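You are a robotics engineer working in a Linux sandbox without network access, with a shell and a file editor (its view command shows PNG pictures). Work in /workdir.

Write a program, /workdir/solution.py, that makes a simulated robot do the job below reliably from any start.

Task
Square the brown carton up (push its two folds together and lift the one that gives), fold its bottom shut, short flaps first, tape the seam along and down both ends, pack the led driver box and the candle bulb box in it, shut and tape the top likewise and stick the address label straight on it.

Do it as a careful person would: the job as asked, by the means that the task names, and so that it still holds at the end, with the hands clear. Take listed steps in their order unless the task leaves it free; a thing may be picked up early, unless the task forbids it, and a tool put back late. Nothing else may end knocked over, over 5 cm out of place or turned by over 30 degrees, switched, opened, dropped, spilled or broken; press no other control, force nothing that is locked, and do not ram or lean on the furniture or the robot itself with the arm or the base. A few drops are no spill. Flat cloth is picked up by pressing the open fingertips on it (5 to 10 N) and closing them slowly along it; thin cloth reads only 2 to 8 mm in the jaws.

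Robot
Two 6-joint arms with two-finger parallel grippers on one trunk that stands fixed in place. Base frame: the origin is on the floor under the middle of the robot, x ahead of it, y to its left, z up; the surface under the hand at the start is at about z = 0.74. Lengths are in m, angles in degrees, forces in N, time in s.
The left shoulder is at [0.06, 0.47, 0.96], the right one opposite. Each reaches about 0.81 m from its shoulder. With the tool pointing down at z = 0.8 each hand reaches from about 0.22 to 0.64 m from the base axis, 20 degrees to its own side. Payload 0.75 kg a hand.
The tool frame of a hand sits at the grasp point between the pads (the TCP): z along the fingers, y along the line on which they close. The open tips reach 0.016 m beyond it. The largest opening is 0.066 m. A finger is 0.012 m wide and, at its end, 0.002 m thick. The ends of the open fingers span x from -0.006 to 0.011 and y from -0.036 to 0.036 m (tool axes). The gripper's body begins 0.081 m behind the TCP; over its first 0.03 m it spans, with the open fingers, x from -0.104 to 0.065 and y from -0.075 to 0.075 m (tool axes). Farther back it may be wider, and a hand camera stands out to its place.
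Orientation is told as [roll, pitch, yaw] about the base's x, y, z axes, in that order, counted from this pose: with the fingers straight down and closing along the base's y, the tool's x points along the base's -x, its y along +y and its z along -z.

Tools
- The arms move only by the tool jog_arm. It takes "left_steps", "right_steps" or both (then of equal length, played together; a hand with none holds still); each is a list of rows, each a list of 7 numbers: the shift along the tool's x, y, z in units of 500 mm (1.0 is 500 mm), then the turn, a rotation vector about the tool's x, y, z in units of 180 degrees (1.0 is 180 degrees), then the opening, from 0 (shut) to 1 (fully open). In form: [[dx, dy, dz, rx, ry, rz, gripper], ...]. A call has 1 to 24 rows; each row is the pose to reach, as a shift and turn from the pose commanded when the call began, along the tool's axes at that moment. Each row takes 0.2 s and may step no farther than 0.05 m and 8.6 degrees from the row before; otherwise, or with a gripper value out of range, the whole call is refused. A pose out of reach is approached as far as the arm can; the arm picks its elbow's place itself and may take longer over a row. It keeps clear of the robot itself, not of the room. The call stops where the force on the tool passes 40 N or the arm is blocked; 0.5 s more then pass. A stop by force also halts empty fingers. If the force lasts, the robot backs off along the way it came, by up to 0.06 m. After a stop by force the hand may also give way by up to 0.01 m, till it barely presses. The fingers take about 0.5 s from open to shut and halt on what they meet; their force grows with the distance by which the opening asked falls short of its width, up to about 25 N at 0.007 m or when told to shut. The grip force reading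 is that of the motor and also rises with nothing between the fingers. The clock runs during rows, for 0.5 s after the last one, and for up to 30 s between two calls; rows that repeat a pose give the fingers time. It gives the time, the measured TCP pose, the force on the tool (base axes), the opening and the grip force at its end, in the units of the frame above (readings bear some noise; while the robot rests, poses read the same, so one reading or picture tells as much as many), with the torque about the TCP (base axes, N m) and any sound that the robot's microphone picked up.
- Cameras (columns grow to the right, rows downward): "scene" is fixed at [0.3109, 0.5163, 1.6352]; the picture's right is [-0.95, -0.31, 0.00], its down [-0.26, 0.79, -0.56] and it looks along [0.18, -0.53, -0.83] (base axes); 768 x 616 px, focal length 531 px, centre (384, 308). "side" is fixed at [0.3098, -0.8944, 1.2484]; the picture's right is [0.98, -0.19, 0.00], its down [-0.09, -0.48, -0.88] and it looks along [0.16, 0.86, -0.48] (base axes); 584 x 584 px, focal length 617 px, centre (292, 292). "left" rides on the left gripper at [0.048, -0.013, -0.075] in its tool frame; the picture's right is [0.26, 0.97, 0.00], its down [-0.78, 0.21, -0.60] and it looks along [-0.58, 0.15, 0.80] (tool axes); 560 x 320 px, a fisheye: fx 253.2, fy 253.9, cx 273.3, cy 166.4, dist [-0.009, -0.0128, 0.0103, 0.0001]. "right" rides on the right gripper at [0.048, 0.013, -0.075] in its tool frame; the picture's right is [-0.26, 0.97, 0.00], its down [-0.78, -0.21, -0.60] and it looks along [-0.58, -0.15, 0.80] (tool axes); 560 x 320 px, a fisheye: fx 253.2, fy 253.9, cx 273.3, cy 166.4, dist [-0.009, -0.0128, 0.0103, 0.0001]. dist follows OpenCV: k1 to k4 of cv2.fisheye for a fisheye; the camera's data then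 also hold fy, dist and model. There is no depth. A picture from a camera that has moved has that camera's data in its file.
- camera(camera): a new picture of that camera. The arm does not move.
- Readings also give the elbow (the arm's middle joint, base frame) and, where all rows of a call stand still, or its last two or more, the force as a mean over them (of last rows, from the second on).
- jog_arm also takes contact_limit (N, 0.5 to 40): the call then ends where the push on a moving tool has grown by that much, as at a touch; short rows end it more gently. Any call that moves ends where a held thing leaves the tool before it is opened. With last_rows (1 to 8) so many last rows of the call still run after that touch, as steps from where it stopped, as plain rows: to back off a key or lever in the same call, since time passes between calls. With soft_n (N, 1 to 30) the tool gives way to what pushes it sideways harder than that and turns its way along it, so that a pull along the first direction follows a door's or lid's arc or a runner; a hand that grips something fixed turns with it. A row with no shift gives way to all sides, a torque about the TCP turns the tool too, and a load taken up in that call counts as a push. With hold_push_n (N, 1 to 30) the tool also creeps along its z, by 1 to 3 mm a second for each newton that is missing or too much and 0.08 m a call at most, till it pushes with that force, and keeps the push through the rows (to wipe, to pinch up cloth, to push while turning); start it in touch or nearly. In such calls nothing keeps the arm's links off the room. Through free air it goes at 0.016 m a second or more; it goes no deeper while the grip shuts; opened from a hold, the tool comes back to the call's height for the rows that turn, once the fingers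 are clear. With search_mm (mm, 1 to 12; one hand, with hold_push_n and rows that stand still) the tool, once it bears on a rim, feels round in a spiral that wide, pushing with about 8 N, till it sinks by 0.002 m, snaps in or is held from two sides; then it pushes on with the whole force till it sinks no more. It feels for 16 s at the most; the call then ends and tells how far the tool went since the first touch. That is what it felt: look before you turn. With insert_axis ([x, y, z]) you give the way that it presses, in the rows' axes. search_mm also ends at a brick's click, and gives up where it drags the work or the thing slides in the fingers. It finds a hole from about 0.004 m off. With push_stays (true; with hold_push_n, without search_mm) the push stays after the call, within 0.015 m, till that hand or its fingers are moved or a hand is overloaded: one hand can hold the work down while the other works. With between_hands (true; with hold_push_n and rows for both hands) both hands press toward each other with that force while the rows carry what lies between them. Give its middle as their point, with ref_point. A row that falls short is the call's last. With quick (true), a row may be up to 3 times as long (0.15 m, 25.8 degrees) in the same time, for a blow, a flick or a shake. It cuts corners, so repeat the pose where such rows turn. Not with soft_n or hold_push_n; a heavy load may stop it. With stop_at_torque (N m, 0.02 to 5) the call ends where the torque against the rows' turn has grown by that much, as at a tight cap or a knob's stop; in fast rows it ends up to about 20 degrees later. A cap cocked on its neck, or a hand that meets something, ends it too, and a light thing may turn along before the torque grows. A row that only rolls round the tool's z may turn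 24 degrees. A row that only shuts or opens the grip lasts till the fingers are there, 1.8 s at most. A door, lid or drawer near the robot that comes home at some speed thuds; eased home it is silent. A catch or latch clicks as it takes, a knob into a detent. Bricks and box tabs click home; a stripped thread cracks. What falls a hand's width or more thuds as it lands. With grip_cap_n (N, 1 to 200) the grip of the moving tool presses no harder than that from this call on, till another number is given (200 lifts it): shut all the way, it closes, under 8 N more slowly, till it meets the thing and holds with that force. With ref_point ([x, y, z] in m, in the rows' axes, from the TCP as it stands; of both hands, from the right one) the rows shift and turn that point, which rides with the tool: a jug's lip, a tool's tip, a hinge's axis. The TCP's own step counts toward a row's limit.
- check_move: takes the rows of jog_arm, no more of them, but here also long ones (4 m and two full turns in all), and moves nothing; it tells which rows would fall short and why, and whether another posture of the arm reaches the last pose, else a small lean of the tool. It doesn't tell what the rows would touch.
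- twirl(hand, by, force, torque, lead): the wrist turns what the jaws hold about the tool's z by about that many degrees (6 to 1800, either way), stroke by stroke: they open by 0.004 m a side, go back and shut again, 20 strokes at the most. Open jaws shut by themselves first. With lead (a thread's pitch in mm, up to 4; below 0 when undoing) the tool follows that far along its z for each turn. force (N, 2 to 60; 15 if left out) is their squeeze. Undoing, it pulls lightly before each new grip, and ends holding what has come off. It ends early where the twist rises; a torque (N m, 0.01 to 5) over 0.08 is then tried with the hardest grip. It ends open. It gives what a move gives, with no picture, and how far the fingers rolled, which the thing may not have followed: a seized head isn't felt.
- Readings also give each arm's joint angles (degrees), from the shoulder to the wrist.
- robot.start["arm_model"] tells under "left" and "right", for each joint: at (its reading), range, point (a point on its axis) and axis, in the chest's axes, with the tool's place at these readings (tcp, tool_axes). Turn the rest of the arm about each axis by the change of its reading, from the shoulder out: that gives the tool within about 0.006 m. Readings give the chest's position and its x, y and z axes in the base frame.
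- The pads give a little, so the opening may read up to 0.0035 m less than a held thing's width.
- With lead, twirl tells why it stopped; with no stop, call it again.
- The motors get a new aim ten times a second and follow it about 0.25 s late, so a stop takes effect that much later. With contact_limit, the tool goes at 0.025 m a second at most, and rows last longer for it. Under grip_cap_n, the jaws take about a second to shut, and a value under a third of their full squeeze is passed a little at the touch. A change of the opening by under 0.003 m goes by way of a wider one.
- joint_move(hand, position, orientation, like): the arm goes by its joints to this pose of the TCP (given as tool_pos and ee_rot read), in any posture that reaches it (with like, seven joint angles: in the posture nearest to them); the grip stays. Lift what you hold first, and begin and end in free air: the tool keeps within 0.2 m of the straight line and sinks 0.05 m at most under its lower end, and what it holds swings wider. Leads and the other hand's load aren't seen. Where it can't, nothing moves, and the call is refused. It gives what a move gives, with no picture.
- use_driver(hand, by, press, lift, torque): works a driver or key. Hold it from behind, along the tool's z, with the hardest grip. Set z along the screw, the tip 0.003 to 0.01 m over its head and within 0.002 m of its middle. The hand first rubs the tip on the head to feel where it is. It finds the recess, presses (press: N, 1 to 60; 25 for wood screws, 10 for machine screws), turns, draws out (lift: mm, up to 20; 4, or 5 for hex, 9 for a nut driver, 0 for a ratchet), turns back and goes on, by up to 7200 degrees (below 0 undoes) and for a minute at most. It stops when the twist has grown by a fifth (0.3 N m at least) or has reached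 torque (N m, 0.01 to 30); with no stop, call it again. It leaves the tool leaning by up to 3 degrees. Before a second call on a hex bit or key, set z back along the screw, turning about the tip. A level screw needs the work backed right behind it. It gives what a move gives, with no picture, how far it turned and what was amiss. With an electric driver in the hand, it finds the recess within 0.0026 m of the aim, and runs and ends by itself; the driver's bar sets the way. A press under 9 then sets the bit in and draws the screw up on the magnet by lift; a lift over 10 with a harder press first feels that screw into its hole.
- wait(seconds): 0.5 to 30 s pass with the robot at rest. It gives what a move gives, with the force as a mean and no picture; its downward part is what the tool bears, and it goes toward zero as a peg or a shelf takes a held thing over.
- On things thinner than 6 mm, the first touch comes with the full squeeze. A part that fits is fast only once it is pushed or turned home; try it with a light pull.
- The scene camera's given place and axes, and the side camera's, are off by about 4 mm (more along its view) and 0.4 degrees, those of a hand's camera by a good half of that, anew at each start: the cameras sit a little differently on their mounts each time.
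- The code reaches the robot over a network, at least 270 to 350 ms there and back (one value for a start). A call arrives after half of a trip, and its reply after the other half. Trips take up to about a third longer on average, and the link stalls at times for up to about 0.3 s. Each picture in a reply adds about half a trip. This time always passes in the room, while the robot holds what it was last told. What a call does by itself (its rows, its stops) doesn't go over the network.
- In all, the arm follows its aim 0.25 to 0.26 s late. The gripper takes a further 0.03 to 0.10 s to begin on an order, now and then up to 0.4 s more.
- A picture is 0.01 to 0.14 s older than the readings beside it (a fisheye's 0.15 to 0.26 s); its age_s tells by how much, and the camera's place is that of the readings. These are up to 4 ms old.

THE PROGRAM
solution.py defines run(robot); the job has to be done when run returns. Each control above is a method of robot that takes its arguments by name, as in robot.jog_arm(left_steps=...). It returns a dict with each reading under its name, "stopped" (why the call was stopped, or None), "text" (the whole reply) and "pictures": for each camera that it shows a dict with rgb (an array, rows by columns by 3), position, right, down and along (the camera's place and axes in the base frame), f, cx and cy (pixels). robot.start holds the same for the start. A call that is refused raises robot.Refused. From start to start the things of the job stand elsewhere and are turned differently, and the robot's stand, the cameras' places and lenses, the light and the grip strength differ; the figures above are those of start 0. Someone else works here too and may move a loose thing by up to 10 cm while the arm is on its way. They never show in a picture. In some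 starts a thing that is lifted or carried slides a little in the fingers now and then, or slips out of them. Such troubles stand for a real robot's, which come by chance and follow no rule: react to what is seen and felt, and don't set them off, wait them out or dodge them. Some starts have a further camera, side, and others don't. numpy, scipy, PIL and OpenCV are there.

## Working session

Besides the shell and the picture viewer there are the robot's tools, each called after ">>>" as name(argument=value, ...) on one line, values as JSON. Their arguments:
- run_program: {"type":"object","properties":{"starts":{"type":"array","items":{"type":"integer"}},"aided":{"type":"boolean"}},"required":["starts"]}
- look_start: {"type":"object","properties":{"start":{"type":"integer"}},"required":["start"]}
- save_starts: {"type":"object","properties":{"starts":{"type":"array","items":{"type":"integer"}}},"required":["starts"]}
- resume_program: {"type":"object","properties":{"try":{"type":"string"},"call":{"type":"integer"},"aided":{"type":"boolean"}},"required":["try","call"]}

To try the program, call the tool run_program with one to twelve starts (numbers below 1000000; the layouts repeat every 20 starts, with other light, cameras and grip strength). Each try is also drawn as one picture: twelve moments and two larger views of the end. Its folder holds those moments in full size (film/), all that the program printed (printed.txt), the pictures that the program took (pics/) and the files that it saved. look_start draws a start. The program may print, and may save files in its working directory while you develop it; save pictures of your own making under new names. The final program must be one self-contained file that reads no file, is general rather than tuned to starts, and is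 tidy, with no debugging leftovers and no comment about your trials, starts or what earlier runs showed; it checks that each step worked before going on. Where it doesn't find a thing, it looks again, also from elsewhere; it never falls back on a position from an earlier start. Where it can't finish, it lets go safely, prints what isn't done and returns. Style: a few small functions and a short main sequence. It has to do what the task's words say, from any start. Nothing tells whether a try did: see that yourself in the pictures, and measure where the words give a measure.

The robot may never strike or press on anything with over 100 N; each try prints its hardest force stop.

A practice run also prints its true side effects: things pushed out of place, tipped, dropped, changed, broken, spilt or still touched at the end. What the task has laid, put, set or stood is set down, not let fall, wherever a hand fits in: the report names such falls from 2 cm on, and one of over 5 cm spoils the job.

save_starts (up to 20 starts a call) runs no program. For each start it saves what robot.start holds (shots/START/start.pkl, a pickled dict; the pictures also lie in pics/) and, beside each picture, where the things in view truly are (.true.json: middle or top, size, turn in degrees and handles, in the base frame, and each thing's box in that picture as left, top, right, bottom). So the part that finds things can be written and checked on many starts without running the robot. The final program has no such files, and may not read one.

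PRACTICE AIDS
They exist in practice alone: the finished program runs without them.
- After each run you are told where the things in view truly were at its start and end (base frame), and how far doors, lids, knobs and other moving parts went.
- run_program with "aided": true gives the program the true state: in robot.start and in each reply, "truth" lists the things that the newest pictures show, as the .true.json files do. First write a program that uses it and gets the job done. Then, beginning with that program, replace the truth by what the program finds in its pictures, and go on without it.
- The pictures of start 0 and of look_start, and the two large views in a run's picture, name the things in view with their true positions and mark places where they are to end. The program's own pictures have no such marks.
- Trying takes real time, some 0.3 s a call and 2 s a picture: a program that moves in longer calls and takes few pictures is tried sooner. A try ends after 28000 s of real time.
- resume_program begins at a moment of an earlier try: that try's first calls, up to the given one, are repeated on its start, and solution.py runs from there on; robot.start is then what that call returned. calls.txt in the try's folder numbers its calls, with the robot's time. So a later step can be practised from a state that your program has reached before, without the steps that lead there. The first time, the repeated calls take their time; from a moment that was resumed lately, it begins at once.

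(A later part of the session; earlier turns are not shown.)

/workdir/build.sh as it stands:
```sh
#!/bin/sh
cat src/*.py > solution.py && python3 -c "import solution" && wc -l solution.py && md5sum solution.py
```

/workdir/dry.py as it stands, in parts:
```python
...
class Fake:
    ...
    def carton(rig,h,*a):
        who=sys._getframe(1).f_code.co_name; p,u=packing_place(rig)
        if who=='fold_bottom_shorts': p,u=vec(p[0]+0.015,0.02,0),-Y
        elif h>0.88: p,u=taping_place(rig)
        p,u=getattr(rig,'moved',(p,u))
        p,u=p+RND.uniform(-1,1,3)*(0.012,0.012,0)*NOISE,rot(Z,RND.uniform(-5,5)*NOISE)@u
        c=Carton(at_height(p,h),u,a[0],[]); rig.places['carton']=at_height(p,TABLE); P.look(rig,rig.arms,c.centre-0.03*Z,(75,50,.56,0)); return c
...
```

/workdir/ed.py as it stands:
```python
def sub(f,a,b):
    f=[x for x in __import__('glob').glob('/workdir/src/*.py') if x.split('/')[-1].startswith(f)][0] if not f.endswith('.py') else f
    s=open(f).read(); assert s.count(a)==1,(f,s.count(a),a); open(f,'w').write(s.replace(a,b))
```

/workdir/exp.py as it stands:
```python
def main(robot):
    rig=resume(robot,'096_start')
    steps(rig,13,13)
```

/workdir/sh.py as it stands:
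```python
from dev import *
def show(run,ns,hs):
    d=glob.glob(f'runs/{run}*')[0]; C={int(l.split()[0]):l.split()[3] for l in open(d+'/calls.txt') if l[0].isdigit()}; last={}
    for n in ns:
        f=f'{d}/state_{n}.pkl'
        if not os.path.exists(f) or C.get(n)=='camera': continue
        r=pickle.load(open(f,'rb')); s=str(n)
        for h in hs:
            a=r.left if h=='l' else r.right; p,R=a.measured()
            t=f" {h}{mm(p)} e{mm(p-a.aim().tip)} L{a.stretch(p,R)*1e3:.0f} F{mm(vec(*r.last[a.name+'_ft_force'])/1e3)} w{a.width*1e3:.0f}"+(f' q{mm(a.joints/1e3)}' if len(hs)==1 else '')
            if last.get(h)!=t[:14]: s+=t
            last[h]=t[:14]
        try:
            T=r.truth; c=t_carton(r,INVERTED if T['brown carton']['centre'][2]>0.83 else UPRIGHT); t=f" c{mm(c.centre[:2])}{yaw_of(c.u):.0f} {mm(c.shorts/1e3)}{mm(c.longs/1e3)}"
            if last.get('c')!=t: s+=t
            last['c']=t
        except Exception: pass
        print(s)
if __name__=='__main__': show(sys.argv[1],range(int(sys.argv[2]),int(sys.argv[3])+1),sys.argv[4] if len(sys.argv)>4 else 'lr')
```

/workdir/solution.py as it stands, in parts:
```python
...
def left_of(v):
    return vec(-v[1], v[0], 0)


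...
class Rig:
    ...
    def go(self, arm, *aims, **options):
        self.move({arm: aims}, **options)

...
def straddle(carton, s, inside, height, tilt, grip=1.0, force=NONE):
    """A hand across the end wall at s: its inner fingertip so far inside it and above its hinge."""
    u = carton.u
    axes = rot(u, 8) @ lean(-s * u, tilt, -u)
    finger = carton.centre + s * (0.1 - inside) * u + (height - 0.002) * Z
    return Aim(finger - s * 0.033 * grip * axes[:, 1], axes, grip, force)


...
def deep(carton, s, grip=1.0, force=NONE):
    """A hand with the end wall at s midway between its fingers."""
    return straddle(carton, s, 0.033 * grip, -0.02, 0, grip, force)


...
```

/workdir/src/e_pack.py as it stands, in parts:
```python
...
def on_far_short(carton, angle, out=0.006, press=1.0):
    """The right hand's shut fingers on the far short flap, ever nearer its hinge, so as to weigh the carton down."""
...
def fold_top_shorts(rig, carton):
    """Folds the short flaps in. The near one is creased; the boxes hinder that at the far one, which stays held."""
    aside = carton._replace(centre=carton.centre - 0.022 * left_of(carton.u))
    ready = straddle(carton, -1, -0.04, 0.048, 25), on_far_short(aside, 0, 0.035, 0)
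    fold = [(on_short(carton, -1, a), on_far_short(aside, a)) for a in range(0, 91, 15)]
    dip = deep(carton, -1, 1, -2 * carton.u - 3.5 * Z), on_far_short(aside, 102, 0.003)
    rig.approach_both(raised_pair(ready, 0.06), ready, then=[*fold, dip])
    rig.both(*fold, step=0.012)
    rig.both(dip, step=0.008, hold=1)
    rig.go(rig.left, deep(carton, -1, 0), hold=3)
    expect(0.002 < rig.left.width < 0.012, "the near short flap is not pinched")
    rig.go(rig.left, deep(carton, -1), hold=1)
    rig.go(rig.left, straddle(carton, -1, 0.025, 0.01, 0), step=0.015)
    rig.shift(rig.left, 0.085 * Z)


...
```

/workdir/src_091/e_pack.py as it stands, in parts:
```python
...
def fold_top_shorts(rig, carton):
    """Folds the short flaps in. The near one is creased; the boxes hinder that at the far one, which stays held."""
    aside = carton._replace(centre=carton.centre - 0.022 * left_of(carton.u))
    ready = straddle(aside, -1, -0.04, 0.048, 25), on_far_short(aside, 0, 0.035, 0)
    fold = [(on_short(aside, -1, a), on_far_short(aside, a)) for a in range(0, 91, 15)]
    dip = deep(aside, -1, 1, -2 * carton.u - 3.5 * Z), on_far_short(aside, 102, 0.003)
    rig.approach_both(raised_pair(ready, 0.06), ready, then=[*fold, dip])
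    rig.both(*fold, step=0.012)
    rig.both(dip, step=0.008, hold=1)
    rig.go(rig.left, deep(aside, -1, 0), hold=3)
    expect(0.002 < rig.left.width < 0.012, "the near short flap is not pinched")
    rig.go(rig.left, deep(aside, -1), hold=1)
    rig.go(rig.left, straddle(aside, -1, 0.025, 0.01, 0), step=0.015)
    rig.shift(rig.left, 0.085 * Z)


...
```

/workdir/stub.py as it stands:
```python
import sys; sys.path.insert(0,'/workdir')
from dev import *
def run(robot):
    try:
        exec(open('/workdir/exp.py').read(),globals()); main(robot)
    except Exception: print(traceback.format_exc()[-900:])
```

```bash
cd /workdir && cat src/b1_vision.py src/b2_things.py src/b3_look.py
```

```text
# ---------------------------------------------------------------- pictures

TABLE_COLOUR = vec(144, 175, 182)
# By hue, saturation and brightness; that is 1 only where the picture is burnt out, which shifts the hue.
COLOURS = {
    "table": lambda h, s, v: (h > 160) & (h < 204) & (s > 0.09) & (s < 0.45) & (v > 0.15),
    "card": lambda h, s, v: (h > 10) & (h < 62) & (s > 0.1) & (v > 0.12) & ((h < 42) | (s < 0.33)),
    "lit card": lambda h, s, v: (h > 10) & (h < 62) & (s > 0.08) & (v > 0.42) & ((h < 42) | (s < 0.33)),
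    "orange": lambda h, s, v: (h > 12) & np.where(v < 1, (h < 45) & (s > 0.5), (h < 58) & (s > 0.42)) & (v > 0.15),
    "yellow": lambda h, s, v: (h > 42 - 3 * (s > 0.55)) & (h < 75) & (s > np.where(v > 0.75, 0.17, 0.3)) & (v > 0.25),
    "blue": lambda h, s, v: (h > np.where((v < 1) | (s < 0.3), 204, 190)) & (h < 238) & (v > 0.22)
                            & (s > np.where(v > 0.8, 0.17, 0.36)),
    "white": lambda h, s, v: (s < np.where((h > 120) & (h < 204), 0.08, 0.17)) & (v > 0.74),
    "paper": lambda h, s, v: (s < np.where(v < 1, 0.17, 0.05)) & (v > 0.74),
    "grey": lambda h, s, v: (h > 204) & (h < 320) & (s < 0.36) & (v < 0.7),
}
GLOSSY = "yellow", "blue"
# What the open fingers hide in the left hand's picture, in pixels; the right hand's is its mirror image.
FINGERS = np.array([[(209, 88), (0, 92), (0, 320), (132, 320)], [(347, 126), (560, 212), (560, 320), (372, 320)]])
# Spreads points evenly round a face with four corners.
AROUND = np.array([np.interp(np.arange(0, 4, 0.1), range(5), np.r_[row, row[0]]) for row in np.eye(4)]).T
GRID = np.moveaxis(np.mgrid[0.15:0.9:0.01, -0.7:0.6:0.01, :1], 0, 3)[:, :, 0]


def true_colours(raw):
    """Takes the colour cast and the exposure out of a picture, with the table as the measure.

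    Gives the picture, its hue, saturation and brightness, and where it is so bright that card would show white.
    """
    r, g, b = np.moveaxis(raw, 2, 0)
    table = raw[(r < 0.93 * g) & (b > 0.86 * g) & (b < 1.16 * g) & (g > 70) & (g < 250)]
    gain = TABLE_COLOUR / np.median(table, 0) if len(table) > 2000 else np.ones(3)
    rgb = np.float32(np.minimum(raw * gain / gain.min(), 255))
    h, s, v = np.moveaxis(cv2.cvtColor(rgb / 255, cv2.COLOR_RGB2HSV), 2, 0)
    v = np.where(v > 0.99, 1, np.minimum(v * gain.min(), 0.99))
    return rgb, (h, s, v), (r > 250) & (s < 0.12) & (gain[1] < 0.87)


class Picture:
    """A picture from a hand's camera."""

    def __init__(self, arm, data):
        self.arm, self.joints = arm, arm.joints
        self.focal, self.middle, self.dist = vec(data["f"], data["fy"]), vec(data["cx"], data["cy"]), data["dist"]
        tip, axes = arm.forward(arm.joints)
        self.mount = axes.T @ (data["position"] - tip), axes.T @ np.c_[data["right"], data["down"], data["along"]]
        self.rgb, self.hsv, self.burnt = true_colours(cv2.GaussianBlur(np.float32(data["rgb"]), (0, 0), 0.8))
        self.free = np.ones(self.rgb.shape[:2], np.float32)
        cv2.fillPoly(self.free, np.int32((FINGERS - (280, 0)) * (arm.side, 1) + (280, 0)), 0)
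        self.maps = {}

    def project(self, points):
        errors = self.arm.errors
        tip, axes = self.arm.forward(self.joints + errors[:6])
        seen = (points - tip - axes @ (self.mount[0] + errors[6:9] / 1000)) @ (axes @ rot(errors[9:]) @ self.mount[1])
        off = np.linalg.norm(seen[..., :2], axis=-1, keepdims=True) + 1e-9
        angle = np.arctan2(off, seen[..., 2:])
        stretch = np.polyval([*self.dist[::-1], 1], np.minimum(angle ** 2, 2))
        return self.middle - 0.5 + self.focal * seen[..., :2] / off * angle * stretch

    def evidence(self, colour):
        """A map that is 1 on the colour, -1 on the bare table, and in between where it may be hidden."""
        if colour not in self.maps:
            kinds = [COLOURS[name](*self.hsv) for name in (colour, "white", "table", "grey")]
            kinds[0] |= self.burnt & ("card" in colour)
            glare = 0.6 if colour in GLOSSY else 0
            self.maps[colour] = np.float32(np.select(kinds, [1, glare, -1, -0.4]) * self.free)
        return self.maps[colour]

    def cover(self, faces, rim=0):
        """A map that is 1 where the faces would show and -1 in a rim round them."""
        mask = np.zeros_like(self.free)
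        outlines = np.int32(4 * self.project(AROUND[::2] @ faces))
        if rim:
            cv2.polylines(mask, outlines, True, -1, 2 * rim, shift=2)
        for outline in outlines:
            cv2.fillPoly(mask, [outline], 1, shift=2)
        return mask

    def outline(self, colour, faces, reach):
        """Looks for the faces' outline: which of their points lie on it, and its place and normal there."""
        pixels = self.project(AROUND @ faces)
        step = (np.roll(pixels, -1, 1) - pixels).reshape(-1, 2)
        length = np.linalg.norm(step, axis=1)
        pixels, normal = pixels.reshape(-1, 2), step[:, ::-1] * (1, -1) / (length[:, None] + 1e-9)
        mask = cv2.morphologyEx(self.cover(faces), cv2.MORPH_CLOSE, np.ones((7, 7), np.uint8))
        outward = np.round(sample(mask, pixels - 2.5 * normal) - sample(mask, pixels + 2.5 * normal))
        stride = np.ceil(4 / (length + 0.1))
        nth = np.arange(len(pixels)) % 10
        index = np.flatnonzero((outward != 0) & (nth > 0) & (nth % stride == stride // 2))
        normal = normal[index] * outward[index, None]
        offsets = np.arange(-reach - 3, reach + 3.1, 0.5)
        lines = pixels[index, None] + offsets[:, None] * normal[:, None]
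        change = np.linalg.norm([gaussian_filter1d(sample(self.rgb[..., c], lines), 1.2, order=1) for c in range(3)],
                                axis=0)[:, 6:-6]
        evidence, free = sample(self.evidence(colour), lines), sample(self.free, lines) > 0.99
        fall = np.maximum(evidence[:, :-12] - evidence[:, 12:], 0) * free[:, :-12] * free[:, 12:]
        best = np.argmax(change * fall * (1 - 0.5 * (offsets[6:-6] / reach) ** 2), axis=1)
        peak = change ** 2 * (np.abs(np.arange(change.shape[1]) - best[:, None]) <= 3)
        place = peak @ offsets[6:-6] / (peak.sum(1) + 1e-9)
        visible = free[:, len(offsets) // 2]
        place[(change * fall)[np.arange(len(index)), best] < 2.5] = np.nan
        return index[visible], (pixels[index] + place[:, None] * normal)[visible], normal[visible]


def sample(image, pixels):
    return map_coordinates(image, [pixels[..., 1], pixels[..., 0]], order=1)


# ---------------------------------------------------------------- fitting shapes to pictures

def on_table(pose):
    """The origin and the axes of a shape from its x and y in mm and its yaw."""
    return vec(*pose[:2] / 1000, TABLE), rot(Z, pose[2])


# A pose is three numbers that place reads, and the shape's own angles, which are expected within spread
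# of the values given. parts takes those and gives {colour: faces}. A search begins at each of the starts.
Shape = namedtuple("Shape", "name parts angles spread starts place",
                   defaults=((), (), np.arange(0, 360, 24)[:, None], on_table))


def placed(shape, pose):
    origin, axes = shape.place(pose)
    return {colour: origin + faces @ axes.T for colour, faces in shape.parts(*pose[3:]).items()}


def match(pictures, shape, pose):
    """How well the shape covers its colours, with the table round it."""
    return sum(np.vdot(picture.cover(faces, 4), picture.evidence(colour))
               for colour, faces in placed(shape, pose).items() for picture in pictures)


def coloured(pictures, shape, pose):
    """Whether the shape shows its colours: 1 if it does, less if they are scant."""
    seen = np.concatenate([picture.evidence(colour)[picture.cover(faces) * picture.free > 0]
                           for colour, faces in placed(shape, pose).items() for picture in pictures])
    return np.clip(min(5 * np.sum(seen == 1), 1.8 * np.sum(seen)) / max(len(seen), 300), 0, 1)


def climb(pictures, shape, pose, sizes):
    """Shifts the pose in steps of those sizes for as long as it matches better."""
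    best = match(pictures, shape, pose)
    steps = block_diag(2 * rot(Z, pose[2])[:2, :2].T, np.diag([1, *np.ones(len(shape.angles)) * 0.6]))[:4]
    start = pose
    for size, step in product(sizes, (*steps, *-steps)):
        while np.abs(pose + size * step - start)[2:].max() < 25:
            score = match(pictures, shape, pose + size * step)
            if score <= best:
                break
            best, pose = score, pose + size * step
    return best, pose


def search(pictures, shape):
    """The likeliest rough poses of the shape, wherever it is on the table."""
    colour, faces = next(iter(shape.parts(*shape.angles).items()))
    grid = GRID + (TABLE + faces[..., 2].mean()) * Z
    votes = sum(sample(picture.evidence(colour), picture.project(grid)) for picture in pictures)
    size = 60 * faces[..., :2].reshape(-1, 2).std(0).mean()
    votes = gaussian_filter(votes, size) - 0.7 * gaussian_filter(votes, 2.5 * size)
    peaks = votes == maximum_filter(votes, 7)
    for spot in grid[peaks][np.argsort(-votes[peaks])[:3]]:
        found = []
        for start in shape.starts:
            shift = spot - placed(shape, vec(0, 0, *start))[colour].mean((0, 1))
            found.append(climb(pictures, shape, vec(*1000 * shift[:2], *start), (10, 6)))
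        for _, pose in sorted(found, key=lambda entry: -entry[0])[:4]:
            yield climb(pictures, shape, pose, (6, 3, 3, 1.5))[1]


def adjust(pictures, shape, pose, reaches, belief):
    """Fits the pose and the arms' errors to outlines; gives the pose, its fit from 0 to 1, and the new belief."""
    def misses(values):
        for arm, errors in zip(belief.arms, values[len(pose):].reshape(-1, 12)):
            arm.errors = errors
        parts = placed(shape, values[:len(pose)])
        return np.concatenate([np.sum((picture.project((AROUND @ parts[colour]).reshape(-1, 3)[index]) - found)
                                      * normal, axis=1) for picture, colour, index, found, normal in outlines])

    values = np.concatenate([pose, *[arm.errors for arm in belief.arms]])
    expected = np.concatenate([pose[:3], shape.angles, belief.errors])
    stiffness = np.linalg.inv(block_diag(np.diag(vec(30, 30, 15, *shape.spread) ** 2), belief.covariance))
    for reach in reaches:
        outlines = [(picture, colour, *picture.outline(colour, faces, reach))
                    for colour, faces in placed(shape, values[:len(pose)]).items() for picture in pictures]
        miss = misses(values)
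        seen = ~np.isnan(miss)
        slopes = np.array([(misses(values + 0.01 * e) - miss)[seen] / 0.01 for e in np.eye(len(values))]).T
        step = np.zeros(len(values))
        for _ in range(8):
            weights = 0.15 / (1 + ((miss[seen] + slopes @ step) / (0.3 * reach)) ** 2)
            covariance = np.linalg.inv(slopes.T * weights @ slopes + stiffness)
            step = covariance @ (stiffness @ (expected - values) - slopes.T * weights @ miss[seen])
        values = values + step
    miss, n = misses(values), len(pose)
    fit = np.sum(np.abs(miss) < 2) / max(len(miss), 25) * coloured(pictures, shape, values[:n])
    return values[:n], fit, Belief(belief.arms, values[n:], covariance[n:, n:])


def refine(pictures, shape, pose, reaches=(10, 6, 4, 3)):
    """Fits the pose alone to outlines within so many pixels; gives it and its fit."""
    return adjust(pictures, shape, pose, reaches, Belief((), (), np.eye(0)))[:2]


def best_of(fits):
    return max(fits, key=lambda entry: entry[1])


def recognise(pictures, shape):
    """The pose of the shape in the pictures, and how well it fits there."""
    fits = [refine(pictures, shape, pose) for pose in search(pictures, shape)]
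    return max(fits, key=lambda fit: fit[1] ** 2 * match(pictures, shape, fit[0]))


# ---------------------------------------------------------------- the things of the job

Thing = namedtuple("Thing", "centre u")
Tube = namedtuple("Tube", "centre u angle")
Carton = namedtuple("Carton", "centre u flaps pictures")
# The height of the standing carton's rim, and how far its upper short and long flaps may be folded in.
INVERTED, UPRIGHT = TABLE + 0.1715, TABLE + 0.1035
FLAPS = SPREAD, OPEN, SHORTS_AJAR, SHORTS_IN, HALF_SHUT, SHUT = (0, -35), (0, 0), (50, 0), (100, 0), (95, 48), (90, 90)


def panel(a, b, across):
    return [a, b, b + across, a + across]


def prism(outline, low, high):
    """The sides and the top of an upright block or cylinder."""
    n = len(outline)
    ring = [vec(*corner, high) for corner in outline] * 2
    return np.array([panel(ring[i], ring[i + 1], (low - high) * Z) for i in range(n)]
                    + [ring[i:i + 2] + ring[i + n // 2:i + n // 2 + 2] for i in range(n // 2 if n > 4 else 1)])


def block(x, y, length, width, low, high):
    return prism(vec(x, y) + np.array([(1, 1), (-1, 1), (-1, -1), (1, -1)]) * (length / 2, width / 2), low, high)


def disc(x, y, radius, low, high):
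    return prism([vec(x, y) + radius * heading(deg)[:2] for deg in range(0, 360, 30)], low, high)


def flat_parts():
    faces = [panel(vec(-0.171, -0.05, 0.007), vec(-0.029, -0.05, 0.012), 0.1 * Y),
             panel(vec(-0.029, -0.05, 0.0125), vec(0.171, -0.05, 0.0125), 0.1 * Y)]
    for s in (1, -1):
        faces += [panel(vec(-0.167, s * 0.048, 0.007), vec(-0.029, s * 0.048, 0.012), s * 0.0705 * Y),
                  panel(vec(-0.029, s * 0.048, 0.0125), vec(0.168, s * 0.048, 0.0125), s * 0.0732 * Y)]
    return {"lit card": np.array(faces)}


def tube_parts(angle):
    up = 0.143 * vec(cos(angle), 0, sin(angle))
    ring = [corner + vec(0, -0.1205, 0.002) for corner in panel(-0.102 * X, 0.102 * X, up)] * 2
    return {"card": np.array([panel(ring[i], ring[i + 1], 0.241 * Y) for i in range(4)])}


def carton_parts(height, skew, *flaps):
    """The walls, and the near and far short flaps and the right and left long ones, folded in so far."""
    across, top = heading(90 + skew), (height - TABLE) * Z
    faces = [panel(-0.1 * X - 0.07 * across, 0.1 * X - 0.07 * across, 0.14 * across)] if height < INVERTED else []
    for angle, (out, along) in zip(flaps, ((-X, across), (X, across), (-across, X), (across, X))):
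        reach, half, lower = (0.1037, 0.0725, 0.0037) if along is across else (0.0737, 0.1025, 0)
        a, b = top + reach * out - half * along, top + reach * out + half * along
        flap = 0.072 * (Z * cos(angle) - out * sin(angle))
        faces += [panel(a, b, -top), panel(a + 0.005 * along - lower * Z, b - 0.005 * along - lower * Z, flap)]
    return {"card": np.array(faces)}


def carton_shape(height, shorts, longs):
    """The standing carton, its short and its long flaps folded in by about so much."""
    angles = 0, shorts, shorts, longs, longs
    return Shape("carton", partial(carton_parts, height), angles, (4, 10, 10, 15, 15),
                 [(yaw, *angles) for yaw in range(-115, 46, 20)])


def fixed(name, **parts):
    return Shape(name, lambda: parts)


FLAT = Shape("carton", flat_parts)
TUBE = Shape("carton", tube_parts, (60,), (40,), list(product((-105, -90, -75), (5, 30, 55, 80, 105))))
BOXES = [fixed("led driver box", blue=block(0, 0, 0.135, 0.05, 0, 0.04)),
         fixed("candle bulb box", yellow=block(0, 0, 0.135, 0.05, 0, 0.04))]
GUN = fixed("tape gun", orange=disc(0.038, 0.01, 0.055, 0.004, 0.054),
            blue=np.r_[block(-0.087, -0.017, 0.129, 0.02, 0.014, 0.044), disc(0.038, 0.01, 0.038, 0.054, 0.054)])
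LABEL = fixed("address label", white=block(0, 0, 0.076, 0.114, 0.075, 0.075)[4:],
              grey=block(0, 0.026, 0.12, 0.118, 0, 0.075))
STUCK_LABEL = fixed("address label", paper=block(0, 0, 0.114, 0.076, 0.107, 0.107)[4:])


# ---------------------------------------------------------------- looking

# A view is the line of sight's yaw (inward) and pitch, the wrist's distance and the hand's roll.
CALIBRATION_VIEWS = (45, 48, 0.48, -70), (105, 48, 0.45, 70), (80, 68, 0.46, 130), (20, 65, 0.5, -20)
OTHER_VIEWS = (0, 0, 0, 0), (-8, -6, 0.02, 0), (-25, -12, 0.04, 0), (10, 6, 0.08, 40), (-15, -4, 0.1, -40), (0, 0, 0.02, 0)


def viewpoint(arm, target, yaw, pitch, distance, roll):
    """The aim at which the hand's camera looks at the target, the wrist that far off or as near as it gets."""
    wanted = target - distance * (heading(-arm.side * yaw) * cos(pitch) - Z * sin(pitch)) - arm.shoulder
    wrist = arm.shoulder + unit(wanted) * np.clip(norm(wanted), 0.27, 0.56)
    sight = unit(target - wrist)
    axes = rot(sight, arm.side * roll) @ frame(sight, -left_of(sight)) @ rot(Y, 8)
    posture = arm.postures(wrist + HAND * axes[:, 2], axes)[0]
    return Aim(*arm.forward(np.clip(posture, LOW + 20, HIGH - 20)), 1)


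def rest(rig, *arms):
    """Takes hands out of the way."""
    rig.swing({arm: [Aim(vec(0.3, 0.45 * arm.side, 1.04), facing(-arm.side * Y, 80), 1)] for arm in arms})


def photograph(rig, arm):
    return Picture(arm, rig.call("camera", camera=arm.name)["pictures"][arm.name])


def look(rig, arms, target, view):
    rig.swing({arm: [viewpoint(arm, target, *view)] for arm in arms})
    return [photograph(rig, arm) for arm in arms]


def spot_of(pose, height=TABLE):
    return vec(*pose[:2] / 1000, height)


def locate(rig, shape, arms, height, view, enough=0.72, variants=()):
    """Looks for a thing where it was last, then from elsewhere; gives its pose, the pictures and its shape."""
    for change in OTHER_VIEWS:
        target = at_height(rig.places[shape.name], height)
        pictures = look(rig, arms, target, np.add(view, change))
        pose, fit = recognise(pictures, shape)
        fits = [(pose, fit + 0.03 * bool(variants), shape)]
        for other in variants:
            start = climb(pictures, other, vec(*pose[:3], *other.angles), (6, 3, 1.5))[1]
            fits.append((*refine(pictures, other, start), other))
        pose, fit, seen = best_of(fits)
        if fit > enough:
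            rig.places[shape.name] = spot_of(pose)
            if norm(spot_of(pose, height) - target) < 0.11:
                return pose, pictures, seen
    raise Trouble(f"the {shape.name} is not to be seen as it should be")


def confirm(rig, arm, shape, thing):
    """The thing as the hand sees it from close by, just before taking it."""
    pose, fit = refine([photograph(rig, arm)], shape, vec(*1000 * thing.centre[:2], yaw_of(thing.u)), (16, 12, 8, 5, 4))
    expect(fit > 0.4, f"the {shape.name} has moved")
    return Thing(spot_of(pose, thing.centre[2]), heading(pose[2]))


def slots_first(pictures, pose):
    """The flat carton's pose, turned so that the slots between its flaps lie where its model has them."""
    def contrast(yaw):
        lines = np.moveaxis(np.mgrid[-0.036:-0.022:0.001, -0.11:0.11:0.005, :1], 0, 3)[:, :, 0]
        points = spot_of(pose, TABLE + 0.012) + lines @ rot(Z, yaw).T
        pixels = [(picture, picture.project(points)) for picture in pictures]
        return sum(np.std(sample(picture.rgb[..., 1], at), 0) @ np.min(sample(picture.evidence("card"), at) > 0, 0)
                   for picture, at in pixels)
    return vec(*pose[:2], max(pose[2], pose[2] + 180, key=contrast))


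def find_flat(rig, arms):
    pose, pictures, _ = locate(rig, FLAT, arms, TABLE, (62, 54, 0.54, 0), 0.65)
    pose = refine(pictures, FLAT, slots_first(pictures, pose))[0]
    return Thing(spot_of(pose), heading(pose[2]))


def calibrate(rig):
    """Learns more of the errors of both arms from pictures of the flat carton, and returns these pictures."""
    pictures, before = [], [arm.errors for arm in rig.arms]
    for arm in rig.arms:
        pictures += [look(rig, [arm], rig.places[FLAT.name], view)[0] for view in CALIBRATION_VIEWS]
        rest(rig, arm)
    pose = adjust(pictures, FLAT, recognise(pictures[3:4], FLAT)[0], (24, 20, 16, 12, 8, 6), rig.belief)[0]
    pose, fit, belief = adjust(pictures, FLAT, slots_first(pictures, pose), (6, 4, 3, 3), rig.belief)
    for arm, errors in zip(rig.arms, before):
        arm.errors = arm.errors if fit > 0.8 else errors
        arm.planned = arm.planned + (arm.errors - errors)[:6]
    expect(fit > 0.8, "the pictures of the flat carton do not agree")
    rig.belief, rig.places[FLAT.name] = belief, spot_of(pose)
    return pictures


def survey(rig):
    """Calibrates the arms, and finds the table's front edge and the things on the table."""
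    rest(rig, *rig.arms)
    pictures = look(rig, [rig.left], vec(0.45, 0.15, TABLE), (50, 60, 0.58, 0))
    rig.places[FLAT.name] = spot_of(recognise(pictures, FLAT)[0])
    pictures = calibrate(rig)
    pixels = [(picture, picture.project(GRID + TABLE * Z)) for picture in pictures]
    bare = sum(sample(picture.evidence("table"), at) > 0.9 for picture, at in pixels)
    rig.edge = GRID[np.argmax(np.mean(bare > 1, 1) > 0.2), 0, 0] - 0.005
    pictures = [look(rig, [rig.right], vec(x, y, TABLE), (yaw, 58, 0.52, 0))[0]
                for x, y, yaw in ((0.4, -0.05, 60), (0.55, -0.15, 40), (0.4, -0.3, 60), (0.65, -0.45, 30))]
    for shape in (*BOXES, GUN, LABEL):
        rig.places[shape.name] = spot_of(recognise(pictures, shape)[0])


def find_tube(rig):
    """The lying carton and the angle at which its walls stand; u points to the right."""
    pose = locate(rig, TUBE, rig.arms, TABLE + 0.05, (68, 50, 0.56, 0))[0]
    return Tube(spot_of(pose), heading(pose[2]), pose[3])


def find_carton(rig, height, flaps):
    """The standing carton, its upper flaps likely to be as given; u points ahead or to the right."""
    variants = [carton_shape(height, *other) for other in FLAPS if other != flaps]
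    pose, pictures, shape = locate(rig, carton_shape(height, *flaps), rig.arms, height - 0.03, (75, 50, 0.56, 0),
                                   0.76, variants)
    return Carton(spot_of(pose, height), heading(wrap(pose[2] + 35, 180) - 35), shape.angles[2:4], pictures)


def check_flaps(rig, height, *flaps):
    expect(find_carton(rig, height, flaps[0]).flaps in flaps, "the flaps do not stand as they should")


def find_thing(rig, shape, height, view, enough=0.7):
    pose = locate(rig, shape, [rig.right], TABLE + height, view, enough)[0]
    return Thing(spot_of(pose, TABLE + height), heading(pose[2]))


def find_box(rig, shape):
    return find_thing(rig, shape, 0.02, (60, 55, 0.43, 0))


def find_gun(rig):
    return find_thing(rig, GUN, 0.029, (0, 62, 0.43, 180))


def find_label(rig):
    return find_thing(rig, LABEL, 0.075, (50, 55, 0.42, 0), 0.5)
```

```bash
cd /workdir && python3 - <<'E'
from ed import *
sub('e','''    dip = deep(carton, -1, 1, -2 * carton.u - 3.5 * Z), on_far_short(aside, 102, 0.003)''','''    dip = deep(aside, -1, 1, -2 * carton.u - 3.5 * Z), on_far_short(aside, 102, 0.003)''')
sub('e','''    rig.go(rig.left, deep(carton, -1, 0), hold=3)''','''    rig.go(rig.left, deep(aside, -1, 0), hold=3)''')
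sub('e','''    rig.go(rig.left, deep(carton, -1), hold=1)
    rig.go(rig.left, straddle(carton, -1, 0.025, 0.01, 0), step=0.015)''','''    rig.go(rig.left, deep(aside, -1), hold=1)
    rig.go(rig.left, straddle(aside, -1, 0.025, 0.01, 0), step=0.015)''')
E
sed -n 150,166p src/e_pack.py; cp stub.py solution.py
```

```text
def turn_for_taping(rig):
    """Moves the carton to where the gun reaches all of it and keeps off the label."""
    place, u = taping_place(rig)
    if norm(at_height(find_label(rig).centre, TABLE) - place - 0.14 * u) < 0.11:
        place, u = place + vec(-0.005, 0.05, 0), rot(Z, 5) @ u
    move_carton(rig, find_carton(rig, UPRIGHT, HALF_SHUT), place, u)


def on_far_short(carton, angle, out=0.006, press=1.0):
    """The right hand's shut fingers on the far short flap, ever nearer its hinge, so as to weigh the carton down."""
    u, radius = carton.u, np.interp(angle, [30, 100], [0.05, 0.026])
    up, push = Z * cos(angle) - u * sin(angle), -u * cos(angle) - Z * sin(angle)
    return Aim(carton.centre + 0.102 * u - 0.0037 * Z + radius * up - out * push,
               rot(u, 12) @ facing(-u, np.interp(angle, [0, 90], [85, 65])), 0,
               press * 0.0068 * (0.42 * angle + 5) / radius * push)
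```

>>> resume_program(try="096_start111", call=370, aided=true)

```text
start 111: the program ran to its end; ended at 1099 s after 35 calls; force stops 0; side effects: none; picture: runs/101_start111/film.png
truly, at the start (base frame, m): brown carton middle [0.398, 0.082, 0.742], turned -70.0 degrees; led driver box middle [0.337, -0.233, 0.76], turned -67.0 degrees; brown carton inside top [0.357, 0.066, 0.813], turned -70.0 degrees; candle bulb box middle [0.471, -0.287, 0.76], turned 94.0 degrees; address label middle [0.602, -0.194, 0.815], turned -62.0 degrees; brown carton right bottom flap middle [0.38, -0.106, 0.744], turned to -0.0 degrees (shut 90.0, open 0.0); brown carton back bottom flap middle [0.366, -0.079, 0.751], turned to 0.0 degrees (shut 90.0, open 0.0); brown carton left bottom flap middle [0.311, 0.081, 0.748], turned to 0.0 degrees (shut 90.0, open 0.0); brown carton front bottom flap middle [0.317, 0.052, 0.742], turned to 0.0 degrees (shut 90.0, open 0.0); brown carton right wall middle [0.458, -0.078, 0.744], turned to 2.0 degrees (shut 90.0, open 0.0); brown carton back wall middle [0.447, -0.049, 0.751], turned to 178.0 degrees (shut 90.0, open 0.0); brown carton left wall middle [0.388, 0.11, 0.748], turned to 2.0 degrees (shut 90.0, open 0.0); label feeder middle [0.625, -0.182, 0.777], turned -62.0 degrees; brown carton right top flap middle [0.535, -0.049, 0.744], turned to -0.0 degrees (shut 90.0, open 0.0); brown carton left top flap middle [0.465, 0.139, 0.748], turned to 0.0 degrees (shut 90.0, open 0.0); brown carton back top flap middle [0.528, -0.019, 0.751], turned to 0.0 degrees (shut 90.0, open 0.0)
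truly, at the end (base frame, m): brown carton middle [0.335, -0.071, 0.792], turned 155.0 degrees; led driver box middle [0.366, -0.054, 0.767], turned -27.0 degrees; address label middle [0.602, -0.194, 0.815], turned -62.0 degrees; red banana plug middle [0.519, -0.56, 0.746], turned 0.0 degrees; red banana plug middle [0.561, -0.56, 0.746], turned 0.0 degrees
truly, parts that move: brown carton right bottom flap turns from 90 (shut) to 0 (open) degrees: -0 at the start, -0 to 102.6 on the way, 89.9 at the end; brown carton back bottom flap turns from 90 (shut) to 0 (open) degrees: 0 at the start, 0 to 90.6 on the way, 90.6 at the end; brown carton left bottom flap turns from 90 (shut) to 0 (open) degrees: 0 at the start, 0 to 96.5 on the way, 89.9 at the end; brown carton front bottom flap turns from 90 (shut) to 0 (open) degrees: 0 at the start, 0 to 90.6 on the way, 90.3 at the end; brown carton right wall turns from 90 (shut) to 0 (open) degrees: 2 at the start, 2 to 87.2 on the way, 87.2 at the end; brown carton back wall turns from 90 (shut) to 0 (open) degrees: 178 at the start, 92.8 to 178 on the way, 92.8 at the end; brown carton left wall turns from 90 (shut) to 0 (open) degrees: 2 at the start, 2 to 87.2 on the way, 87.2 at the end; brown carton right top flap turns from 90 (shut) to 0 (open) degrees: -0 at the start, -0 to 172 on the way, 94.1 at the end
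```

>>> resume_program(try="096_start109", call=396, aided=true)

```text
start 109: the program ran to its end; ended at 1179 s after 35 calls; force stops 0; side effects: none; picture: runs/102_start109/film.png
truly, at the start (base frame, m): brown carton middle [0.467, 0.124, 0.742], turned 144.0 degrees; led driver box middle [0.503, -0.119, 0.76], turned 82.0 degrees; brown carton inside top [0.493, 0.16, 0.813], turned 144.0 degrees; candle bulb box middle [0.388, -0.267, 0.76], turned 111.0 degrees; address label middle [0.607, -0.171, 0.815], turned -110.0 degrees; brown carton back top flap middle [0.303, 0.136, 0.751], turned to 0.0 degrees (shut 90.0, open 0.0); brown carton back wall middle [0.353, 0.206, 0.751], turned to 178.0 degrees (shut 90.0, open 0.0); brown carton right top flap middle [0.281, 0.157, 0.744], turned to -0.0 degrees (shut 90.0, open 0.0); brown carton right wall middle [0.329, 0.224, 0.744], turned to 2.0 degrees (shut 90.0, open 0.0); brown carton front top flap middle [0.416, 0.054, 0.742], turned to 0.0 degrees (shut 90.0, open 0.0); brown carton left top flap middle [0.443, 0.04, 0.748], turned to 0.0 degrees (shut 90.0, open 0.0); brown carton back bottom flap middle [0.404, 0.276, 0.751], turned to 0.0 degrees (shut 90.0, open 0.0); brown carton left wall middle [0.491, 0.106, 0.748], turned to 2.0 degrees (shut 90.0, open 0.0); brown carton right bottom flap middle [0.377, 0.291, 0.744], turned to -0.0 degrees (shut 90.0, open 0.0); brown carton front bottom flap middle [0.517, 0.194, 0.742], turned to 0.0 degrees (shut 90.0, open 0.0); brown carton left bottom flap middle [0.539, 0.173, 0.748], turned to 0.0 degrees (shut 90.0, open 0.0)
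truly, at the end (base frame, m): brown carton middle [0.332, -0.077, 0.792], turned 154.0 degrees; led driver box middle [0.367, -0.063, 0.767], turned 155.0 degrees; address label middle [0.607, -0.171, 0.815], turned -110.0 degrees; red banana plug middle [0.519, -0.561, 0.746], turned 0.0 degrees; red banana plug middle [0.561, -0.561, 0.746], turned 0.0 degrees; brown carton front top flap middle [0.343, -0.053, 0.867], turned to 48.2 degrees (shut 90.0, open 0.0)
truly, parts that move: brown carton back top flap turns from 90 (shut) to 0 (open) degrees: 0 at the start, -32.5 to 90.4 on the way, 53.1 at the end; brown carton back wall turns from 90 (shut) to 0 (open) degrees: 178 at the start, 92.7 to 178 on the way, 92.7 at the end; brown carton right top flap turns from 90 (shut) to 0 (open) degrees: -0 at the start, -0 to 172 on the way, 94 at the end; brown carton right wall turns from 90 (shut) to 0 (open) degrees: 2 at the start, 2 to 87.3 on the way, 87.3 at the end; brown carton front top flap turns from 90 (shut) to 0 (open) degrees: 0 at the start, -32.3 to 90.4 on the way, 48.2 at the end; brown carton left top flap turns from 90 (shut) to 0 (open) degrees: 0 at the start, 0 to 98 on the way, 88.6 at the end; brown carton back bottom flap turns from 90 (shut) to 0 (open) degrees: 0 at the start, 0 to 90.6 on the way, 90.6 at the end; brown carton left wall turns from 90 (shut) to 0 (open) degrees: 2 at the start, 2 to 87.3 on the way, 87.3 at the end
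```

```bash
cd /workdir && ./build.sh; python3 sh.py 101_start111 384 392 l; python3 sh.py 102_start109 410 418 l
```

```text
1683 solution.py
c2b50d965c482605bcb5ff4e107d2bca  solution.py
384 l[214 90 876] e[-1 0 0] L382 F[-1 1 2] w66 q[79 12 113 -29 50 157] c[364 4]-28 [0 0][-1 -5]
385 l[280 46 845] e[-2 -5 2] L487 F[-4 5 5] w66 q[65 31 84 -7 66 129] c[364 3]-28 [81 89][-1 -5]
386 l[275 37 830] e[11 2 9] L507 F[0 12 14] w66 q[65 36 78 -3 71 129] c[362 1]-26 [105 97][-1 -3]
387 l[270 35 831] e[6 0 9] L507 F[-2 8 12] w4 q[65 36 77 -3 72 131] c[364 -3]-25 [172 97][-1 -4]
388 l[273 33 829] e[8 -2 8] L508 F[-3 9 6] w66 q[65 37 77 -3 71 129] c[364 -3]-25 [108 97][-1 -4]
389 l[257 37 851] e[0 -1 0] L504 F[4 -9 -4] w66 q[67 34 78 -3 74 129] c[365 -3]-24 [94 98][-1 -4]
390 l[257 37 937] e[-1 -2 1] L529 F[1 -1 -4] w66 q[67 29 69 -2 88 128] c[365 -4]-25 [94 98][-1 -4]
391 l[392 129 970] e[2 1 -2] L467 F[1 1 2] w47 q[20 27 90 68 84 60] c[366 -4]-25 [94 98][-1 -4]
392 l[389 129 892] e[0 1 0] L456 F[1 0 3] w47 q[20 35 93 70 80 49]
410 l[211 77 875] e[-1 -1 -1] L395 F[0 0 3] w66 q[80 14 110 -27 51 158] c[361 -2]-28 [0 0][0 -3]
411 l[278 40 843] e[-1 -1 1] L494 F[-5 8 4] w66 q[66 32 82 -5 67 131] c[361 -3]-28 [83 87][0 -3]
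412 l[272 27 831] e[10 3 9] L514 F[0 12 15] w66 q[65 38 75 -2 72 131] c[359 -7]-26 [102 97][-1 -2]
413 l[265 27 832] e[3 3 11] L515 F[-5 14 15] w3 q[66 38 75 -1 73 132] c[360 -10]-26 [172 98][-1 -1]
414 l[265 20 830] e[3 -4 9] L516 F[0 2 6] w66 q[66 38 75 -2 72 131] c[360 -10]-25 [106 97][-1 -2]
415 l[254 29 851] e[-1 1 0] L513 F[2 -5 -2] w66 q[67 35 76 -1 75 131] c[361 -10]-25 [94 98][-1 -2]
416 l[254 26 937] e[-2 -1 0] L538 F[0 -1 -4] w66 q[67 31 66 -1 88 129]
417 l[386 122 970] e[0 2 -2] L462 F[2 0 2] w46 q[21 26 92 70 82 60] c[362 -10]-25 [94 98][-1 -2]
418 l[385 121 891] e[0 2 -1] L452 F[2 0 2] w46 q[21 34 95 72 78 49]
```

```bash
cd /workdir && python3 - <<'E'
from ed import *
sub('e','''    dip = deep(aside, -1, 1, -2 * carton.u - 3.5 * Z), on_far_short(aside, 102, 0.003)''','''    push = -2 * carton.u - 4 * left_of(carton.u) - 3.5 * Z    # sideways too, so that its corner clears the wall
    dip = deep(carton, -1, 1, push), on_far_short(aside, 102, 0.003)''')
sub('e','''    rig.go(rig.left, deep(aside, -1, 0), hold=3)''','''    rig.go(rig.left, deep(carton, -1, 0), hold=3)''')
sub('e','''    rig.go(rig.left, deep(aside, -1), hold=1)
    rig.go(rig.left, straddle(aside, -1, 0.025, 0.01, 0), step=0.015)''','''    rig.go(rig.left, deep(carton, -1), hold=1)
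    rig.go(rig.left, straddle(carton, -1, 0.025, 0.01, 0), step=0.015)''')
E
cp stub.py solution.py
```

```text
(no output)
```

>>> resume_program(try="096_start111", call=370, aided=true)

```text
start 111: the program ran to its end; ended at 1099 s after 35 calls; force stops 0; side effects: none; picture: runs/103_start111/film.png
truly, at the start (base frame, m): brown carton middle [0.398, 0.082, 0.742], turned -70.0 degrees; led driver box middle [0.337, -0.233, 0.76], turned -67.0 degrees; brown carton inside top [0.357, 0.066, 0.813], turned -70.0 degrees; candle bulb box middle [0.471, -0.287, 0.76], turned 94.0 degrees; address label middle [0.602, -0.194, 0.815], turned -62.0 degrees; brown carton right bottom flap middle [0.38, -0.106, 0.744], turned to -0.0 degrees (shut 90.0, open 0.0); brown carton back bottom flap middle [0.366, -0.079, 0.751], turned to 0.0 degrees (shut 90.0, open 0.0); brown carton left bottom flap middle [0.311, 0.081, 0.748], turned to 0.0 degrees (shut 90.0, open 0.0); brown carton front bottom flap middle [0.317, 0.052, 0.742], turned to 0.0 degrees (shut 90.0, open 0.0); brown carton right wall middle [0.458, -0.078, 0.744], turned to 2.0 degrees (shut 90.0, open 0.0); brown carton back wall middle [0.447, -0.049, 0.751], turned to 178.0 degrees (shut 90.0, open 0.0); brown carton left wall middle [0.388, 0.11, 0.748], turned to 2.0 degrees (shut 90.0, open 0.0); label feeder middle [0.625, -0.182, 0.777], turned -62.0 degrees; brown carton right top flap middle [0.535, -0.049, 0.744], turned to -0.0 degrees (shut 90.0, open 0.0); brown carton left top flap middle [0.465, 0.139, 0.748], turned to 0.0 degrees (shut 90.0, open 0.0); brown carton back top flap middle [0.528, -0.019, 0.751], turned to 0.0 degrees (shut 90.0,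 open 0.0)
truly, at the end (base frame, m): brown carton middle [0.33, -0.067, 0.792], turned 151.0 degrees; led driver box middle [0.363, -0.052, 0.767], turned -30.0 degrees; address label middle [0.602, -0.194, 0.815], turned -62.0 degrees; red banana plug middle [0.519, -0.56, 0.746], turned 0.0 degrees; red banana plug middle [0.561, -0.56, 0.746], turned 0.0 degrees
truly, parts that move: brown carton right bottom flap turns from 90 (shut) to 0 (open) degrees: -0 at the start, -0 to 102.6 on the way, 89.9 at the end; brown carton back bottom flap turns from 90 (shut) to 0 (open) degrees: 0 at the start, 0 to 90.6 on the way, 90.6 at the end; brown carton left bottom flap turns from 90 (shut) to 0 (open) degrees: 0 at the start, 0 to 96.5 on the way, 90 at the end; brown carton front bottom flap turns from 90 (shut) to 0 (open) degrees: 0 at the start, 0 to 90.6 on the way, 90.3 at the end; brown carton right wall turns from 90 (shut) to 0 (open) degrees: 2 at the start, 2 to 87.2 on the way, 87.2 at the end; brown carton back wall turns from 90 (shut) to 0 (open) degrees: 178 at the start, 92.8 to 178 on the way, 92.8 at the end; brown carton left wall turns from 90 (shut) to 0 (open) degrees: 2 at the start, 2 to 87.2 on the way, 87.2 at the end; brown carton right top flap turns from 90 (shut) to 0 (open) degrees: -0 at the start, -0 to 172 on the way, 94.7 at the end
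```

>>> resume_program(try="096_start109", call=396, aided=true)

```text
start 109: the program ran to its end; ended at 1179 s after 35 calls; force stops 0; side effects: none; picture: runs/104_start109/film.png
truly, at the start (base frame, m): brown carton middle [0.467, 0.124, 0.742], turned 144.0 degrees; led driver box middle [0.503, -0.119, 0.76], turned 82.0 degrees; brown carton inside top [0.493, 0.16, 0.813], turned 144.0 degrees; candle bulb box middle [0.388, -0.267, 0.76], turned 111.0 degrees; address label middle [0.607, -0.171, 0.815], turned -110.0 degrees; brown carton back top flap middle [0.303, 0.136, 0.751], turned to 0.0 degrees (shut 90.0, open 0.0); brown carton back wall middle [0.353, 0.206, 0.751], turned to 178.0 degrees (shut 90.0, open 0.0); brown carton right top flap middle [0.281, 0.157, 0.744], turned to -0.0 degrees (shut 90.0, open 0.0); brown carton right wall middle [0.329, 0.224, 0.744], turned to 2.0 degrees (shut 90.0, open 0.0); brown carton front top flap middle [0.416, 0.054, 0.742], turned to 0.0 degrees (shut 90.0, open 0.0); brown carton left top flap middle [0.443, 0.04, 0.748], turned to 0.0 degrees (shut 90.0, open 0.0); brown carton back bottom flap middle [0.404, 0.276, 0.751], turned to 0.0 degrees (shut 90.0, open 0.0); brown carton left wall middle [0.491, 0.106, 0.748], turned to 2.0 degrees (shut 90.0, open 0.0); brown carton right bottom flap middle [0.377, 0.291, 0.744], turned to -0.0 degrees (shut 90.0, open 0.0); brown carton front bottom flap middle [0.517, 0.194, 0.742], turned to 0.0 degrees (shut 90.0, open 0.0); brown carton left bottom flap middle [0.539, 0.173, 0.748], turned to 0.0 degrees (shut 90.0, open 0.0)
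truly, at the end (base frame, m): brown carton middle [0.332, -0.07, 0.792], turned 152.0 degrees; led driver box middle [0.367, -0.058, 0.767], turned 152.0 degrees; address label middle [0.607, -0.171, 0.815], turned -110.0 degrees; red banana plug middle [0.519, -0.561, 0.746], turned 0.0 degrees; red banana plug middle [0.561, -0.561, 0.746], turned 0.0 degrees
truly, parts that move: brown carton back top flap turns from 90 (shut) to 0 (open) degrees: 0 at the start, -32.5 to 90.5 on the way, 53.1 at the end; brown carton back wall turns from 90 (shut) to 0 (open) degrees: 178 at the start, 92.8 to 178 on the way, 92.8 at the end; brown carton right top flap turns from 90 (shut) to 0 (open) degrees: -0 at the start, -0 to 172 on the way, 95 at the end; brown carton right wall turns from 90 (shut) to 0 (open) degrees: 2 at the start, 2 to 87.2 on the way, 87.2 at the end; brown carton front top flap turns from 90 (shut) to 0 (open) degrees: 0 at the start, -32.3 to 90.4 on the way, 48.3 at the end; brown carton left top flap turns from 90 (shut) to 0 (open) degrees: 0 at the start, 0 to 98.8 on the way, 88.6 at the end; brown carton back bottom flap turns from 90 (shut) to 0 (open) degrees: 0 at the start, 0 to 90.6 on the way, 90.6 at the end; brown carton left wall turns from 90 (shut) to 0 (open) degrees: 2 at the start, 2 to 87.2 on the way, 87.2 at the end
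```

```bash
cd /workdir && ./build.sh; python3 sh.py 103_start111 384 392 l; python3 sh.py 104_start109 410 418 l
```

```text
1684 solution.py
55947ec631215e526aaac9cafcbe03a8  solution.py
384 l[212 87 876] e[-1 1 1] L384 F[0 0 3] w66 q[79 12 112 -29 51 158] c[363 2]-28 [0 0][-3 -3]
385 l[277 44 845] e[-3 -5 2] L488 F[-4 6 5] w66 q[66 31 84 -7 66 130] c[363 2]-28 [80 88][-3 -3]
386 l[277 42 840] e[3 -10 18] L497 F[-1 10 21] w66 q[64 33 81 -3 69 129] c[363 2]-28 [90 96][-3 0]
387 l[272 44 831] e[-2 -7 10] L497 F[-1 -1 16] w3 q[64 34 81 -2 69 130] c[363 1]-28 [172 96][-3 0]
388 l[274 43 832] e[1 -8 10] L497 F[-4 5 9] w66 q[64 34 81 -3 69 128] c[363 1]-28 [105 96][-3 0]
389 l[265 55 850] e[-2 0 -2] L493 F[3 -5 -3] w66 q[65 32 82 -3 72 128] c[367 -1]-28 [95 99][-3 -1]
390 l[265 54 937] e[-2 -1 1] L518 F[2 -2 -4] w66 q[65 26 74 -2 86 126] c[368 -1]-28 [95 99][-3 -2]
391 l[389 126 970] e[1 1 -2] L465 F[1 0 2] w46 q[21 27 91 68 84 60] c[369 -2]-28 [95 99][-3 -2]
392 l[387 127 891] e[-1 1 -1] L455 F[1 0 2] w46 q[21 35 94 70 80 49]
410 l[209 78 875] e[-1 0 0] L395 F[0 -1 3] w66 q[80 14 110 -27 52 159] c[360 -2]-28 [0 0][-1 -3]
411 l[277 41 844] e[-1 -1 1] L494 F[-4 8 3] w66 q[66 32 82 -5 67 131] c[361 -3]-28 [83 88][-1 -3]
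412 l[277 38 839] e[5 -6 17] L502 F[1 9 20] w66 q[64 34 80 -2 69 130] c[361 -3]-28 [91 97][-1 0]
413 l[270 41 830] e[-1 -3 9] L502 F[-2 2 12] w3 q[65 35 80 -1 70 130] c[362 -5]-28 [172 97][-1 -1]
414 l[274 41 830] e[2 -3 8] L502 F[-2 4 5] w66 q[65 35 80 -2 69 129] c[362 -5]-28 [107 97][-1 -1]
415 l[263 46 854] e[-1 -1 2] L499 F[5 -9 -2] w66 q[66 32 80 -2 72 129] c[365 -6]-28 [95 98][-1 -1]
416 l[262 46 937] e[-3 -2 1] L524 F[0 -3 -4] w66 q[66 27 72 -1 86 128] c[365 -6]-28 [95 98][-1 -2]
417 l[384 123 970] e[-1 3 -1] L461 F[2 1 2] w46 q[21 26 92 70 82 60] c[366 -6]-28 [95 99][-1 -2]
418 l[383 122 892] e[-1 2 1] L449 F[1 0 3] w46 q[21 34 96 72 77 49] c[366 -7]-28 [95 99][-1 -2]
```

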